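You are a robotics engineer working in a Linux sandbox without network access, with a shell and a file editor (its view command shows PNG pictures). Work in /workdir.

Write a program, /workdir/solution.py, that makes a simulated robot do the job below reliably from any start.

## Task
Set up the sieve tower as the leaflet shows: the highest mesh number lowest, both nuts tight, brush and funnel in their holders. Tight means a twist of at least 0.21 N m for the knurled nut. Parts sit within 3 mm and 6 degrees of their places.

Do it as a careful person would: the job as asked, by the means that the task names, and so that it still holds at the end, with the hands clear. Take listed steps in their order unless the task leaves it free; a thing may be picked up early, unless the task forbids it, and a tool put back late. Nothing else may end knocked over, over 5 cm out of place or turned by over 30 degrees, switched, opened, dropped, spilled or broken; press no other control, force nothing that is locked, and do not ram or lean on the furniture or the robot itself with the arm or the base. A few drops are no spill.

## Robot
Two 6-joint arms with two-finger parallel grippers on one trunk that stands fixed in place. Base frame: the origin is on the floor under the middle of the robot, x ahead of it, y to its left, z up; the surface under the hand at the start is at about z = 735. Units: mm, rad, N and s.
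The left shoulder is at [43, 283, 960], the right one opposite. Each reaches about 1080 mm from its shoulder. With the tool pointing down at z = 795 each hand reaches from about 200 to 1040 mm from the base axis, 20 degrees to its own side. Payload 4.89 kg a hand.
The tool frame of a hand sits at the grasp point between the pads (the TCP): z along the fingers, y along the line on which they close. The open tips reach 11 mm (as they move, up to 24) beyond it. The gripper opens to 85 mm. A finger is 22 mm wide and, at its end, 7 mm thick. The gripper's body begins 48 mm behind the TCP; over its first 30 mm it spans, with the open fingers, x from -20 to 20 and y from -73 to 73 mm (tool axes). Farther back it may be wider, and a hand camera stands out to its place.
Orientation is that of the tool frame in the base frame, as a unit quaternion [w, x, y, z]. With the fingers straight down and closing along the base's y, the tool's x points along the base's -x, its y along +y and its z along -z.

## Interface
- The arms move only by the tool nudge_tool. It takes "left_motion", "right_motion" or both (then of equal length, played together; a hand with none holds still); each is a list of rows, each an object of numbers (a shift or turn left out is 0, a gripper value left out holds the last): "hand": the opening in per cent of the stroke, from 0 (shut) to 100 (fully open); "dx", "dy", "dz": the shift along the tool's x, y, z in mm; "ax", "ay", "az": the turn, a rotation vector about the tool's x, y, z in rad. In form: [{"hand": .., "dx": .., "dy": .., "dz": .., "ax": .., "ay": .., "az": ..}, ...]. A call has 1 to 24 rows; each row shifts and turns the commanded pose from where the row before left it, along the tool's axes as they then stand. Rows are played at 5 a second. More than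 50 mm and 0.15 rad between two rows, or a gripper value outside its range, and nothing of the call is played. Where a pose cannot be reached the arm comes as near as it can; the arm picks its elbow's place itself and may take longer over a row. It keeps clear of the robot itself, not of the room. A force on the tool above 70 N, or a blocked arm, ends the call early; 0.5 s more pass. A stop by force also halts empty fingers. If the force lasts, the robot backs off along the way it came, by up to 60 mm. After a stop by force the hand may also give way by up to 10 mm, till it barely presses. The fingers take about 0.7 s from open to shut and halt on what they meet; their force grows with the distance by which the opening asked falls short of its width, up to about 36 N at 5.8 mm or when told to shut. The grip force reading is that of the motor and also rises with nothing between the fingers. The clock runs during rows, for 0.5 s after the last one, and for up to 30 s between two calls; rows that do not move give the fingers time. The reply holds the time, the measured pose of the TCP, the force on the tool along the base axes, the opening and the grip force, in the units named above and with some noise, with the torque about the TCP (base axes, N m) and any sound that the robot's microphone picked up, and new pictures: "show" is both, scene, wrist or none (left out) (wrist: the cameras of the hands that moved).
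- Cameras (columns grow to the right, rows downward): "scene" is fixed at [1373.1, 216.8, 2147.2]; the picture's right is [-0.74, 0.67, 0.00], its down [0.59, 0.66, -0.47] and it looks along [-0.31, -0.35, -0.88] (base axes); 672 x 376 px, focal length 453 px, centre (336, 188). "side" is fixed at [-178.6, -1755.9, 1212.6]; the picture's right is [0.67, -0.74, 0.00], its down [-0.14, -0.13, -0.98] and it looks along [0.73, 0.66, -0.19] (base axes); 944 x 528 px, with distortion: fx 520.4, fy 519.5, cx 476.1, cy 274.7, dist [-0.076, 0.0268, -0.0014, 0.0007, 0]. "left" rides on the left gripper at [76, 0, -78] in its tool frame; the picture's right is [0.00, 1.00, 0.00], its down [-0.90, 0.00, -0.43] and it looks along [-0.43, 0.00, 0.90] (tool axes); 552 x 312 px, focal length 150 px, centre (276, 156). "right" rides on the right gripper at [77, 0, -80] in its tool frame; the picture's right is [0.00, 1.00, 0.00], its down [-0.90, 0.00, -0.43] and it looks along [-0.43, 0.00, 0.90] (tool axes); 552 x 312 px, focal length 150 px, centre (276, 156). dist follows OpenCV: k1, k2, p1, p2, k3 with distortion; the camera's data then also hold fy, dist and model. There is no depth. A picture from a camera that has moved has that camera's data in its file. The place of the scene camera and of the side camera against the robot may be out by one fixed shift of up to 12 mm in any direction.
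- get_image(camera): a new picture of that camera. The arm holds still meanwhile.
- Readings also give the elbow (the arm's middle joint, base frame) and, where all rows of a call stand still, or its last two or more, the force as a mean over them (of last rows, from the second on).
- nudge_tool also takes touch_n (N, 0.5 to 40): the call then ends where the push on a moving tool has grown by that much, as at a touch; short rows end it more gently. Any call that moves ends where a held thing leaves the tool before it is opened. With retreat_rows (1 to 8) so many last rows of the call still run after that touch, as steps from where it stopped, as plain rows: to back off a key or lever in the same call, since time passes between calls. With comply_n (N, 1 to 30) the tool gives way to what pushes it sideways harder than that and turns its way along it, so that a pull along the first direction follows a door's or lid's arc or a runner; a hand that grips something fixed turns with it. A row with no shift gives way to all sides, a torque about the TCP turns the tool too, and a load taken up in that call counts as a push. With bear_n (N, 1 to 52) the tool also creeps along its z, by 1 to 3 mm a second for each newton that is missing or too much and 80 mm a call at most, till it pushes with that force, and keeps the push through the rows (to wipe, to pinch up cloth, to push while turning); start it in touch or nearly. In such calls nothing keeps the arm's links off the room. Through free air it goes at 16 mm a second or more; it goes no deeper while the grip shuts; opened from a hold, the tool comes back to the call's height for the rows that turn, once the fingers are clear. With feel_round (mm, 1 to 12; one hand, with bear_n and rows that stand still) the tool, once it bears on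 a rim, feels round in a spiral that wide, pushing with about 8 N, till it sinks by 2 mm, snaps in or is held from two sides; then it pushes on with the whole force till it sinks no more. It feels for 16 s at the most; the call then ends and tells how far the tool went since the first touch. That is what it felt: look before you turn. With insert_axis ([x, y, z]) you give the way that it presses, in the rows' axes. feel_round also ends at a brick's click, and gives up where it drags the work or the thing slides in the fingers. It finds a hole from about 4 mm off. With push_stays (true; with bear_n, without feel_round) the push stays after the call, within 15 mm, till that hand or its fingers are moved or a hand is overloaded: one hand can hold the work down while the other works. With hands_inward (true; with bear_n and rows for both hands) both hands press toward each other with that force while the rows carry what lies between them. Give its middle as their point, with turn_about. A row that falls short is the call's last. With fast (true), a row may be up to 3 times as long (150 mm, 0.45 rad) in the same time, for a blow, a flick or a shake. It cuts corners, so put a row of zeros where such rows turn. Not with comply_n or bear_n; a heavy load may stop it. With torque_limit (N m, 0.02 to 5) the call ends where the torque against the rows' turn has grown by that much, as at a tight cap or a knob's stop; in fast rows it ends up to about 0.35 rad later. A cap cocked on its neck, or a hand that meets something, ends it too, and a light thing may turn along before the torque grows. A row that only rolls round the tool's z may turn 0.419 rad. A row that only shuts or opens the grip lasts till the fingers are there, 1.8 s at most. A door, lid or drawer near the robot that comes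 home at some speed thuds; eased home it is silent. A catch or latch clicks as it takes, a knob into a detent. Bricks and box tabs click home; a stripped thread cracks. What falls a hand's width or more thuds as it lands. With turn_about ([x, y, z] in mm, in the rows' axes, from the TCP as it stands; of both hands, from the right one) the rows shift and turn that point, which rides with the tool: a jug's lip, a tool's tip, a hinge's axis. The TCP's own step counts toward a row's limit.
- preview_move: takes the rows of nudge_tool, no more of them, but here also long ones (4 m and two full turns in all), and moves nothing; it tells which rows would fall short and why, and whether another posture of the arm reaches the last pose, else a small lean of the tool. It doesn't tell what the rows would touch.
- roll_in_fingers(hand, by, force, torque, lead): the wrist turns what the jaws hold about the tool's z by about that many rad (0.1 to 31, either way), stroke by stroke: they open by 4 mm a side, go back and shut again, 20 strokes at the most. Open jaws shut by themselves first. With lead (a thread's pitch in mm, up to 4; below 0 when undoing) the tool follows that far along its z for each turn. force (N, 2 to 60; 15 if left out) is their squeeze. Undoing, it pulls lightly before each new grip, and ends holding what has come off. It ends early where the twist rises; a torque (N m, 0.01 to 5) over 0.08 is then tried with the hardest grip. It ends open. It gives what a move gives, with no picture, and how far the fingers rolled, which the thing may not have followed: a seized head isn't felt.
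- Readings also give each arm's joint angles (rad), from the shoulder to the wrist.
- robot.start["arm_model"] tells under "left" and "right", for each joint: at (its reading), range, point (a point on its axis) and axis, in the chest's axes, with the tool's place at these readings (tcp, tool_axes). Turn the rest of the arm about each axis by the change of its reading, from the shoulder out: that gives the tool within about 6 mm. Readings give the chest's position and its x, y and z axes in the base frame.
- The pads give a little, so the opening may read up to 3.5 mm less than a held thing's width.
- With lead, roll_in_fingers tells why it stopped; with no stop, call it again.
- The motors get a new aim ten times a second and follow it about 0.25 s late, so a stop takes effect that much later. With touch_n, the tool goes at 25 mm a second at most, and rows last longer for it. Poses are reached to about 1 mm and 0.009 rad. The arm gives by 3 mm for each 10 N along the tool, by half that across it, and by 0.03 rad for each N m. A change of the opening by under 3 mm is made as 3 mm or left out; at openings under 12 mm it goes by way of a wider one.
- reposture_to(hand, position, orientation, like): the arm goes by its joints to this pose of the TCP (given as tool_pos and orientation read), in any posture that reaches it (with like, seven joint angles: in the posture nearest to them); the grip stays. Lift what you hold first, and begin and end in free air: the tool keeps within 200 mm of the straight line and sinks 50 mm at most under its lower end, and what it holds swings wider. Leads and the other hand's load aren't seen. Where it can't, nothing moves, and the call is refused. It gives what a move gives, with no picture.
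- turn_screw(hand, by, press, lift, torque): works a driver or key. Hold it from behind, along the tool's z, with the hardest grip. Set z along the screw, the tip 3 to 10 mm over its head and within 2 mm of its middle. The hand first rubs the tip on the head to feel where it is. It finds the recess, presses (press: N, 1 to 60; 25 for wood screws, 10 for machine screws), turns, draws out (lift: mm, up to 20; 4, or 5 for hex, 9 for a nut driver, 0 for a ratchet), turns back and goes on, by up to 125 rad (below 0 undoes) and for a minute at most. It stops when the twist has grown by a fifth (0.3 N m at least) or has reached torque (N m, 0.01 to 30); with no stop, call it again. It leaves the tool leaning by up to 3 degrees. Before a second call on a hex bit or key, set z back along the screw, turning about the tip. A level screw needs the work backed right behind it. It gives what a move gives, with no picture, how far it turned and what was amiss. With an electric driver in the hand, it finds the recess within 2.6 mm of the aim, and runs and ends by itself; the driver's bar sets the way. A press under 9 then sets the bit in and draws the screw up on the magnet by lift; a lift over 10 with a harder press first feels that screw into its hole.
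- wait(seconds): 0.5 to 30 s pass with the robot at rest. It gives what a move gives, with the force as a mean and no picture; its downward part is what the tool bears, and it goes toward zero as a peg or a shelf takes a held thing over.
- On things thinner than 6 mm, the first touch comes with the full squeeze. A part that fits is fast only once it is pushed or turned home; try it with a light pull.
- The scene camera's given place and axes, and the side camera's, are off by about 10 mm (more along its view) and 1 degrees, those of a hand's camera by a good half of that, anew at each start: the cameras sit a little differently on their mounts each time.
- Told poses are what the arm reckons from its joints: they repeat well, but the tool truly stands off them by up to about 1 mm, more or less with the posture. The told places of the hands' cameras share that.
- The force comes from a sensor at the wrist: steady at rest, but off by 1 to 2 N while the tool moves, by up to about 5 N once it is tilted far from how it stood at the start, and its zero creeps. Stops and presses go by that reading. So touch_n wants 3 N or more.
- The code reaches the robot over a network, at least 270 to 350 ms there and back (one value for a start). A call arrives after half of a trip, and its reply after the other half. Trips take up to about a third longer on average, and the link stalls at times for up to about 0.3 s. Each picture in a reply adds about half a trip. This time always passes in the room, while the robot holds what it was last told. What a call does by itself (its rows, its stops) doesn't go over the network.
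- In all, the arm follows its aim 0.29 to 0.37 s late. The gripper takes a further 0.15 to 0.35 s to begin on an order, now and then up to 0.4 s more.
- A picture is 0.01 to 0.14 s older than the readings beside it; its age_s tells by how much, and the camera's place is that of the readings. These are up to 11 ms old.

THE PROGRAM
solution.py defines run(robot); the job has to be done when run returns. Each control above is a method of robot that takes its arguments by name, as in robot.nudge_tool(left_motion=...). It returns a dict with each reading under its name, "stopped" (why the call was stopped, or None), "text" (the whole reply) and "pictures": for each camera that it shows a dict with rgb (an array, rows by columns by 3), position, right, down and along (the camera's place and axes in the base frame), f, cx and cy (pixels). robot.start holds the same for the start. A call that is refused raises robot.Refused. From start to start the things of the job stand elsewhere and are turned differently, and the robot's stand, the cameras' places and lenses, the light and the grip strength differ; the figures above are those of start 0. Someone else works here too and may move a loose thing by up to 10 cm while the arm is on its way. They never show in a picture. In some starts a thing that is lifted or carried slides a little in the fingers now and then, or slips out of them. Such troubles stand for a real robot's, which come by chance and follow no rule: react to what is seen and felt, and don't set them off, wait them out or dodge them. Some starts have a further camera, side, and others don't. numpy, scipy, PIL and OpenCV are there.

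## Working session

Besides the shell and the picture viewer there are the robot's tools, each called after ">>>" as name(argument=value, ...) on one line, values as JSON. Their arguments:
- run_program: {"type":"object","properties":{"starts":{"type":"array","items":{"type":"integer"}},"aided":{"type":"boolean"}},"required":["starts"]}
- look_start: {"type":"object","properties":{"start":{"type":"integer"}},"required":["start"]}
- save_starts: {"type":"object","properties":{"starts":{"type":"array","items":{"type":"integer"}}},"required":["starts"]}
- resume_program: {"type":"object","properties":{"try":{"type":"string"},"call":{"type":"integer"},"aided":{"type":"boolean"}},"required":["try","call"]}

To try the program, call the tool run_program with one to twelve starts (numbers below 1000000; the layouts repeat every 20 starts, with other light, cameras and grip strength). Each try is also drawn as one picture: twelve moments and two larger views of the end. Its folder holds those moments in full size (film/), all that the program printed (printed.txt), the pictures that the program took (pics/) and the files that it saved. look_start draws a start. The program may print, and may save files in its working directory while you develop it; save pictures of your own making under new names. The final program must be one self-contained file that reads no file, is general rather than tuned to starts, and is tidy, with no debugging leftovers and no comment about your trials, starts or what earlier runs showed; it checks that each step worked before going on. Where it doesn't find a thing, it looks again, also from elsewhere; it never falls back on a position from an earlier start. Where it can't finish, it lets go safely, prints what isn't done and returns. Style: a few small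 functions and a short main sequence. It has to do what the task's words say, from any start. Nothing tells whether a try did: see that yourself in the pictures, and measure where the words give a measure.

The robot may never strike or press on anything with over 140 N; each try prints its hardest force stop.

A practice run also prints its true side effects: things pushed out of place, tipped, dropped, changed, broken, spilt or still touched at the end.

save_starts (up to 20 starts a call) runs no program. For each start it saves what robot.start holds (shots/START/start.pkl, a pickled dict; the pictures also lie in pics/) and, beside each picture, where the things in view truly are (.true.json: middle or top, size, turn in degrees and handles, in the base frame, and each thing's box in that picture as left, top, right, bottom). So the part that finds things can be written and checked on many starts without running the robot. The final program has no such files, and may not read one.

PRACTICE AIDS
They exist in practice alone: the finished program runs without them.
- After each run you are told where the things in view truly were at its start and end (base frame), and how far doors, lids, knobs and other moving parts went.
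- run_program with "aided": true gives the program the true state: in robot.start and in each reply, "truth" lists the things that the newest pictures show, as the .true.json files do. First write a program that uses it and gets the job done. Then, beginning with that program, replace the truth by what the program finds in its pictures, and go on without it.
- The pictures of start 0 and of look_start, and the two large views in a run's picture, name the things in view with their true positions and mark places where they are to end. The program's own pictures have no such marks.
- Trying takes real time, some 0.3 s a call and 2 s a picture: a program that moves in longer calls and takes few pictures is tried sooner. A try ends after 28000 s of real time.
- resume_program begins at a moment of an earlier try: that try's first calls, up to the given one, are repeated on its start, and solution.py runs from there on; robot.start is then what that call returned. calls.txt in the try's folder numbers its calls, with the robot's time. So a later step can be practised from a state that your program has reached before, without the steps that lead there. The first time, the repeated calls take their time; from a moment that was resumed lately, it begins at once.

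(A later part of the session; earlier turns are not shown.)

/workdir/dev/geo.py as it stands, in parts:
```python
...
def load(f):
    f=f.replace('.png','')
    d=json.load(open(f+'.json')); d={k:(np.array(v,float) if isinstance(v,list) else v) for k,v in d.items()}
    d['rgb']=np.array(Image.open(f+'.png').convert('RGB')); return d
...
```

View /workdir/v/b.png

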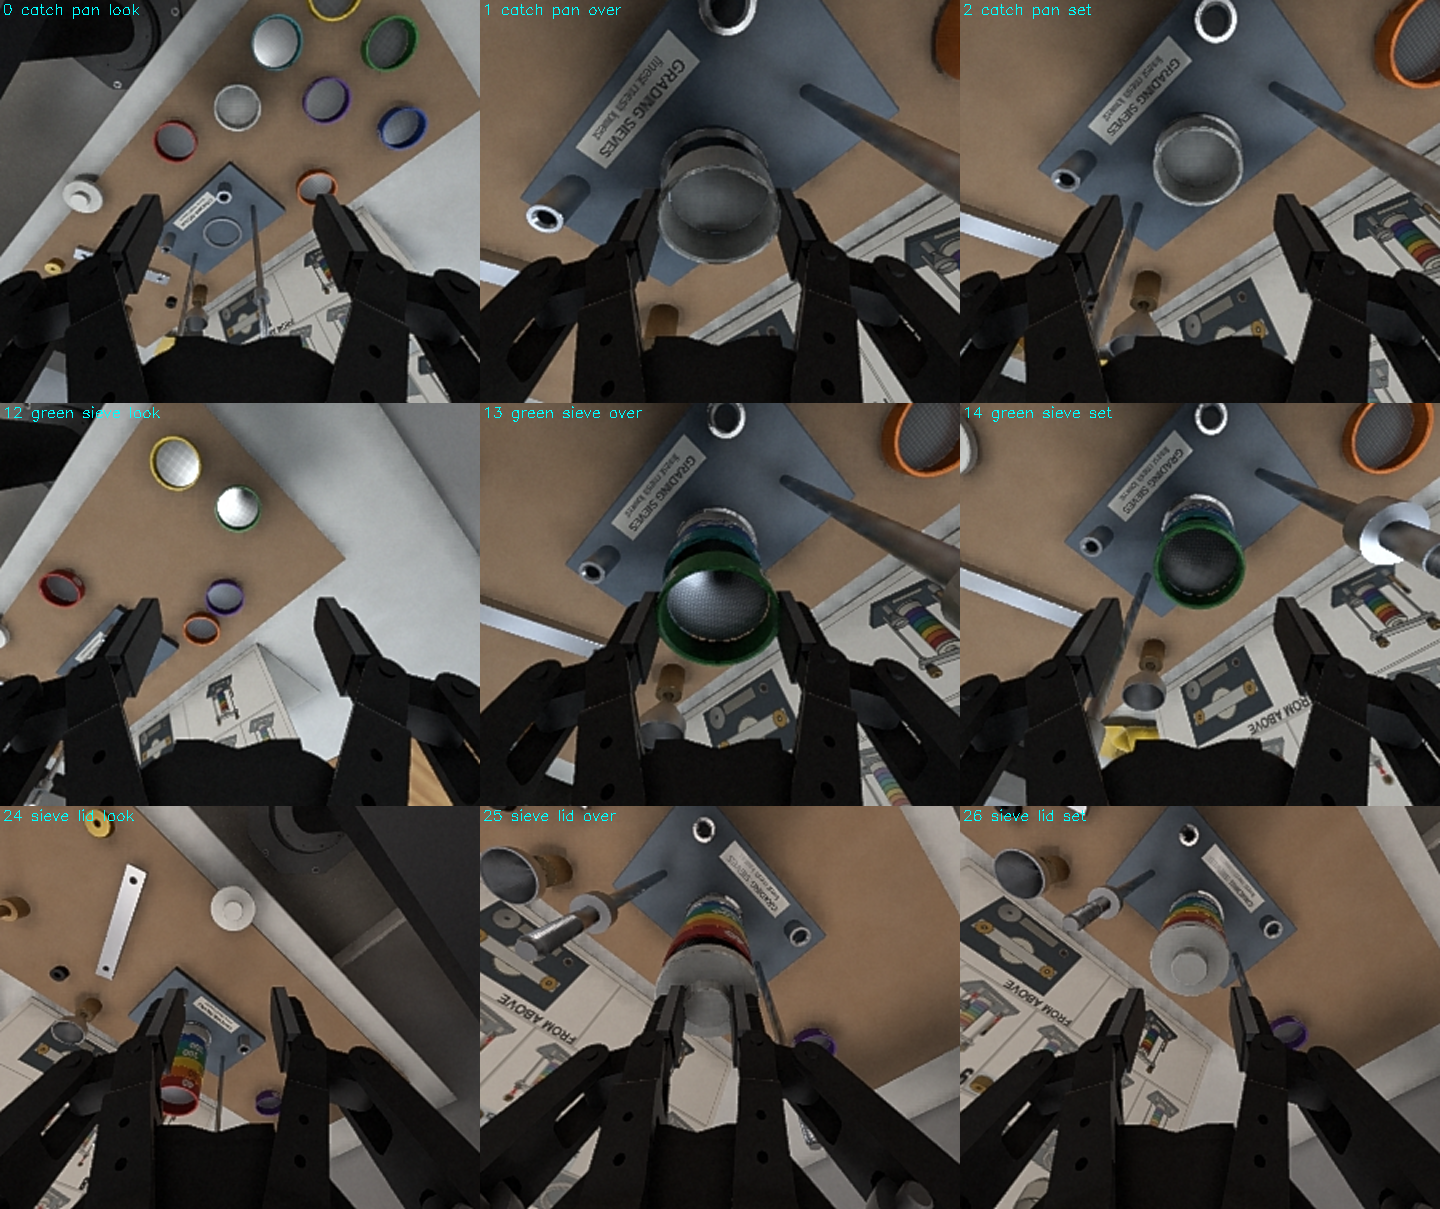

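View /workdir/v/a.png

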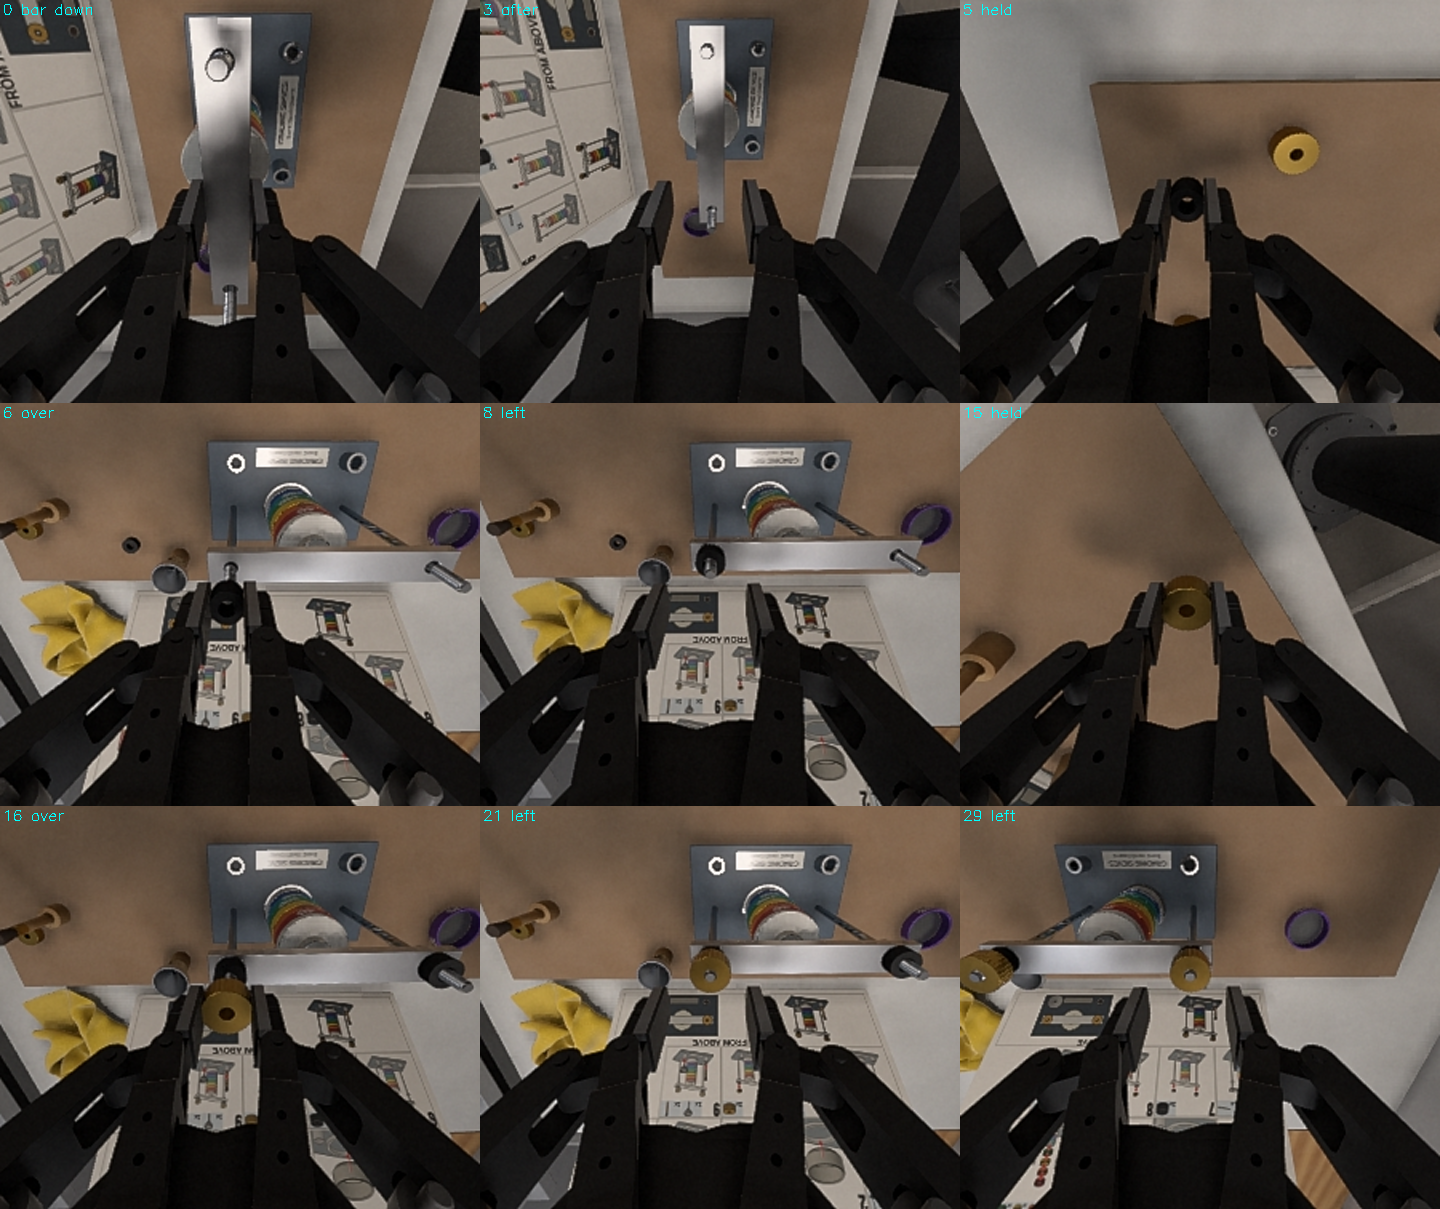

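```bash
cd /workdir; grep -h STOP runs/*/printed.txt | sort | uniq -c | sort -rn | cut -c1-400; echo; grep -n -B4 -A3 "left the tool" runs/*/printed.txt | cut -c1-260 | head -60; echo; grep -h "twist\|felt\|feel" runs/013*/printed.txt | cut -c1-900 | head -8; tail -3 runs/009_start4/calls.txt | cut -c1-300; ls runs/009_start4
```

```text
      4 STOP stopped in row 4 (right hand): the force on the tool changed by as much as was asked; the commanded pose now lies on the row's line, as far along as the tool got
      4 STOP stopped in row 11 (left hand): the force on the tool changed by as much as was asked; the commanded pose now lies on the row's line, as far along as the tool got
      3 STOP stopped in row 9 (left hand): the force on the tool changed by as much as was asked; the commanded pose now lies on the row's line, as far along as the tool got
      3 STOP stopped in row 7 (left hand): the arm was blocked (forearm on something outside); the commanded pose is now the measured one
      3 STOP stopped in row 6 (left hand): the arm was blocked (forearm on something outside); the commanded pose is now the measured one
      3 STOP stopped in row 2 (left hand): it sank and bears again, or is held from two sides; the commanded pose is now the measured one
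      3 STOP stopped in row 1 (left hand): the held thing left the tool; the commanded pose is now the measured one
      2 STOP stopped in row 9 (right hand): the force on the tool changed by as much as was asked; the commanded pose now lies on the row's line, as far along as the tool got
      2 STOP stopped in row 8 (right hand): the force on the tool changed by as much as was asked; the commanded pose now lies on the row's line, as far along as the tool got
      2 STOP stopped in row 7 (right hand): the force on the tool changed by as much as was asked; the commanded pose now lies on the row's line, as far along as the tool got
      2 STOP stopped in row 7 (left hand): the force on the tool changed by as much as was asked; the commanded pose now lies on the row's line, as far along as the tool got
      2 STOP stopped in row 5 (left hand): the force on the tool changed by as much as was asked; the commanded pose now lies on the row's line, as far along as the tool got
      2 STOP stopped in row 3 (right hand): the force on the tool changed by as much as was asked; the commanded pose now lies on the row's line, as far along as the tool got
      2 STOP stopped in row 3 (left hand): the force on the tool changed by as much as was asked; the commanded pose now lies on the row's line, as far along as the tool got
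      2 STOP stopped in row 19 (right hand): the force on the tool changed by as much as was asked; the commanded pose now lies on the row's line, as far along as the tool got
      2 STOP stopped in row 16 (right hand): the force on the tool changed by as much as was asked; the commanded pose now lies on the row's line, as far along as the tool got
      2 STOP stopped in row 13 (right hand): the force on the tool changed by as much as was asked; the commanded pose now lies on the row's line, as far along as the tool got
      2 STOP stopped in row 12 (right hand): the force on the tool changed by as much as was asked; the commanded pose now lies on the row's line, as far along as the tool got
      2 STOP stopped in row 10 (left hand): the force on the tool changed by as much as was asked; the commanded pose now lies on the row's line, as far along as the tool got
      1 STOP stopped in row 8 (left hand): the arm was blocked; the commanded pose is now the measured one
      1 STOP stopped in row 8 (left hand): the arm was blocked (forearm on something outside); the commanded pose is now the measured one
      1 STOP stopped in row 6 (right hand): the force on the tool changed by as much as was asked; the commanded pose now lies on the row's line, as far along as the tool got
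      1 STOP stopped in row 5 (right hand): the force on the tool changed by as much as was asked; the commanded pose now lies on the row's line, as far along as the tool got
      1 STOP stopped in row 5 (left hand): the force on the tool passed its limit at 89 N (the readings are from after the stop); the commanded pose is now the measured one
      1 STOP stopped in row 4 (left hand): the held thing left the tool; the commanded pose is now the measured one
      1 STOP stopped in row 4 (left hand): the force on the tool changed by as much as was asked; the commanded pose now lies on the row's line, as far along as the tool got
      1 STOP stopped in row 4 (left hand): the arm was blocked; the commanded pose is now the measured one
      1 STOP stopped in row 3 (left hand): the arm was blocked; the commanded pose is now the measured one
      1 STOP stopped in row 3 (left hand): the arm was blocked (forearm on something outside); the commanded pose is now the measured one
      1 STOP stopped in row 20 (right hand): the force on the tool changed by as much as was asked; the commanded pose now lies on the row's line, as far along as the tool got
      1 STOP stopped in row 2 (right hand): it sank and bears again, or is held from two sides; the commanded pose is now the measured one
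      1 STOP stopped in row 17 (right hand): the force on the tool changed by as much as was asked; the commanded pose now lies on the row's line, as far along as the tool got
      1 STOP stopped in row 15 (right hand): the force on the tool changed by as much as was asked; the commanded pose now lies on the row's line, as far along as the tool got
      1 STOP stopped in row 10 (right hand): the force on the tool changed by as much as was asked; the commanded pose now lies on the row's line, as far along as the tool got
      1 STOP stopped in row 1 (right hand): the force on the tool passed its limit at 95 N (the readings are from after the stop); the commanded pose is now the measured one

runs/008_start0/printed.txt-3- touch [728.3  47.7 798.3] F [-1.0, 0.2, 0.5] w 58.8 g 36.0
runs/008_start0/printed.txt-4- bear [727.4  47.4 796.4] F [-7.2, 2.4, 9.7] w 58.8 g 35.6
runs/008_start0/printed.txt-5-   [727.0, 48.0, 778.0] 4 [763.0, 793.0]
runs/008_start0/printed.txt-6-purple sieve grip [615.  415.7 768.5] F [0.2, -0.6, 0.6] w 58.8 g 35.1
runs/008_start0/printed.txt:7:STOP stopped in row 4 (left hand): the held thing left the tool; the commanded pose is now the measured one
runs/008_start0/printed.txt-8-STOP stopped in row 4 (left hand): the force on the tool changed by as much as was asked; the commanded pose now lies on the row's line, as far along as the tool got
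runs/008_start0/printed.txt-9- touch [727.1  48.8 826.4] F [-1.7, 2.4, -1.3] w 0.0 g 28.1
runs/008_start0/printed.txt-10- bear [727.5  48.4 820.1] F [-5.6, 4.8, 3.9] w 0.0 g 28.9
runs/008_start0/printed.txt-11-   [691.0, 278.0, 757.0] 0 [747.0, 767.0]
runs/008_start0/printed.txt-12-STOP stopped in row 3 (left hand): the force on the tool changed by as much as was asked; the commanded pose now lies on the row's line, as far along as the tool got
runs/008_start0/printed.txt-13-blue sieve grip [815.6 397.2 780.1] F [0.3, 0.1, 1.5] w 0.0 g 26.1
runs/008_start0/printed.txt:14:STOP stopped in row 1 (left hand): the held thing left the tool; the commanded pose is now the measured one
runs/008_start0/printed.txt-15-STOP stopped in row 5 (left hand): the force on the tool passed its limit at 89 N (the readings are from after the stop); the commanded pose is now the measured one
runs/008_start0/printed.txt-16-STOP stopped in row 5 (left hand): the force on the tool changed by as much as was asked; the commanded pose now lies on the row's line, as far along as the tool got
runs/008_start0/printed.txt-17- touch [727.5  48.5 863.8] F [-0.2, -0.2, 0.6] w 0.0 g 29.2
--
runs/008_start0/printed.txt-32- touch [728.3  47.4 787.1] F [-0.1, 0.3, 1.4] w 0.0 g 28.9
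runs/008_start0/printed.txt-33- bear [728.2  47.4 787.1] F [-3.4, 2.0, 10.8] w 0.0 g 29.1
runs/008_start0/printed.txt-34-   [553.0, 377.0, 745.0] 0 [735.0, 755.0]
runs/008_start0/printed.txt-35-orange sieve grip [714.1 207.1 771. ] F [-0.8, 0.6, 4.9] w 0.0 g 25.9
runs/008_start0/printed.txt:36:STOP stopped in row 1 (left hand): the held thing left the tool; the commanded pose is now the measured one
runs/008_start0/printed.txt-37-STOP stopped in row 5 (left hand): the force on the tool changed by as much as was asked; the commanded pose now lies on the row's line, as far along as the tool got
runs/008_start0/printed.txt-38- touch [729.3  47.7 787.3] F [-0.2, 0.2, 0.9] w 0.0 g 26.4
runs/008_start0/printed.txt-39- bear [729.2  47.7 787.3] F [0.5, -0.8, 10.0] w 0.0 g 27.0
runs/008_start0/printed.txt-40-   [763.0, 166.0, 757.0] 0 [747.0, 767.0]
runs/008_start0/printed.txt-41-red sieve grip [578.5 128.3 771.1] F [0.1, 1.2, 6.0] w 0.0 g 25.9
runs/008_start0/printed.txt:42:STOP stopped in row 1 (left hand): the held thing left the tool; the commanded pose is now the measured one
runs/008_start0/printed.txt-43-STOP stopped in row 11 (left hand): the force on the tool changed by as much as was asked; the commanded pose now lies on the row's line, as far along as the tool got
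runs/008_start0/printed.txt-44- touch [728.4  48.  787.1] F [0.3, 0.1, 1.1] w 0.0 g 29.1
runs/008_start0/printed.txt-45- bear [728.5  48.  787.1] F [-3.1, 1.6, 10.7] w 0.0 g 26.1

feel [527.1  47.6 939.4] F [-0.7, 0.1, 0.7] M [-0.06, -0.06, -0.02] w 23.9 g 35.1
    ['clock: 727.0', 'fingers rolled: 4.241', 'strokes: 4', 'stopped: the twist at the wrist rose to the torque asked for']
    ['clock: 939.4', 'fingers rolled: 6.318', 'strokes: 5', 'stopped: the twist at the wrist rose to the torque asked for']
154 367.3 s nudge_tool
155 367.7 s get_image
156 369.0 s nudge_tool
calls.txt
film
film.png
log.pkl
pics
printed.txt
solution.py
```

```bash
cd /workdir; export OMP_NUM_THREADS=1; python3 - <<'E'
import pickle,numpy as np
for s in (0,3,11,17):
    d=pickle.load(open(f'shots/{s}/start.pkl','rb'))
    m=d['arm_model']
    print(s,d['chest position'],d['chest axes'],d['left_tool_pos'],d['right_tool_pos'])
    if s==0: print(list(d)); print(m['left']); 
    for h in ('left','right'):
        J=m[h]['joints'] if 'joints' in m[h] else m[h]
        print('  ',J[0])
E
```

```text
0 [-0.1, -0.0, 960.1] [[1.0, 0.0, 0.0], [0.0, 1.0, 0.0], [0.0, 0.0, 1.0]] [639.5, 213.9, 1052.1] [665.4, -219.9, 999.5]
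['stopped', 'text', 'clock', 'left_tool_pos', 'left_orientation', 'left_ft_force', 'left_moment', 'left_gripper_width', 'left_finger_force', 'left_joint angles', 'left_elbow', 'right_tool_pos', 'right_orientation', 'right_ft_force', 'right_moment', 'right_gripper_width', 'right_finger_force', 'right_joint angles', 'right_elbow', 'chest position', 'chest axes', 'pictures', 'arm_model']
{'at': [0.12235, 0.27506, 0.0, 1.48754, 1.76331, 1.57062, 0.12182], 'range': [[-2.96706, 2.96706], [-1.65806, 1.95477], [0.0, 0.0], [0.03491, 2.86234], [-1.15192, 4.76475], [-2.96706, 2.96706], [-3.05433, 3.05433]], 'point': [[60.0, 420.0, 0.0], [43.2, 283.0, 0.0], [43.2, 283.0, 0.0], [173.7, 399.0, 409.0], [555.7, 352.0, 334.3], [540.2, 226.0, 334.3], [639.5, 213.8, 234.3]], 'axis': [[0.0, 0.0, -1.0], [0.122, 0.9925, 0.0], [0.0, 0.0, 0.0], [0.122, 0.9925, 0.0], [-0.122, -0.9925, 0.0], [0.9925, -0.122, 0.0007], [-0.0007, 0.0002, 1.0]], 'slides': [False, False, False, False, False, False, False], 'tcp': [639.6, 213.7, 92.3], 'tool_axes': [[-1.0, 0.0005, -0.0007], [0.0005, 1.0, -0.0002], [0.0007, -0.0002, -1.0]]}Traceback (most recent call last):
  File "<stdin>", line 9, in <module>
KeyError: 0
```

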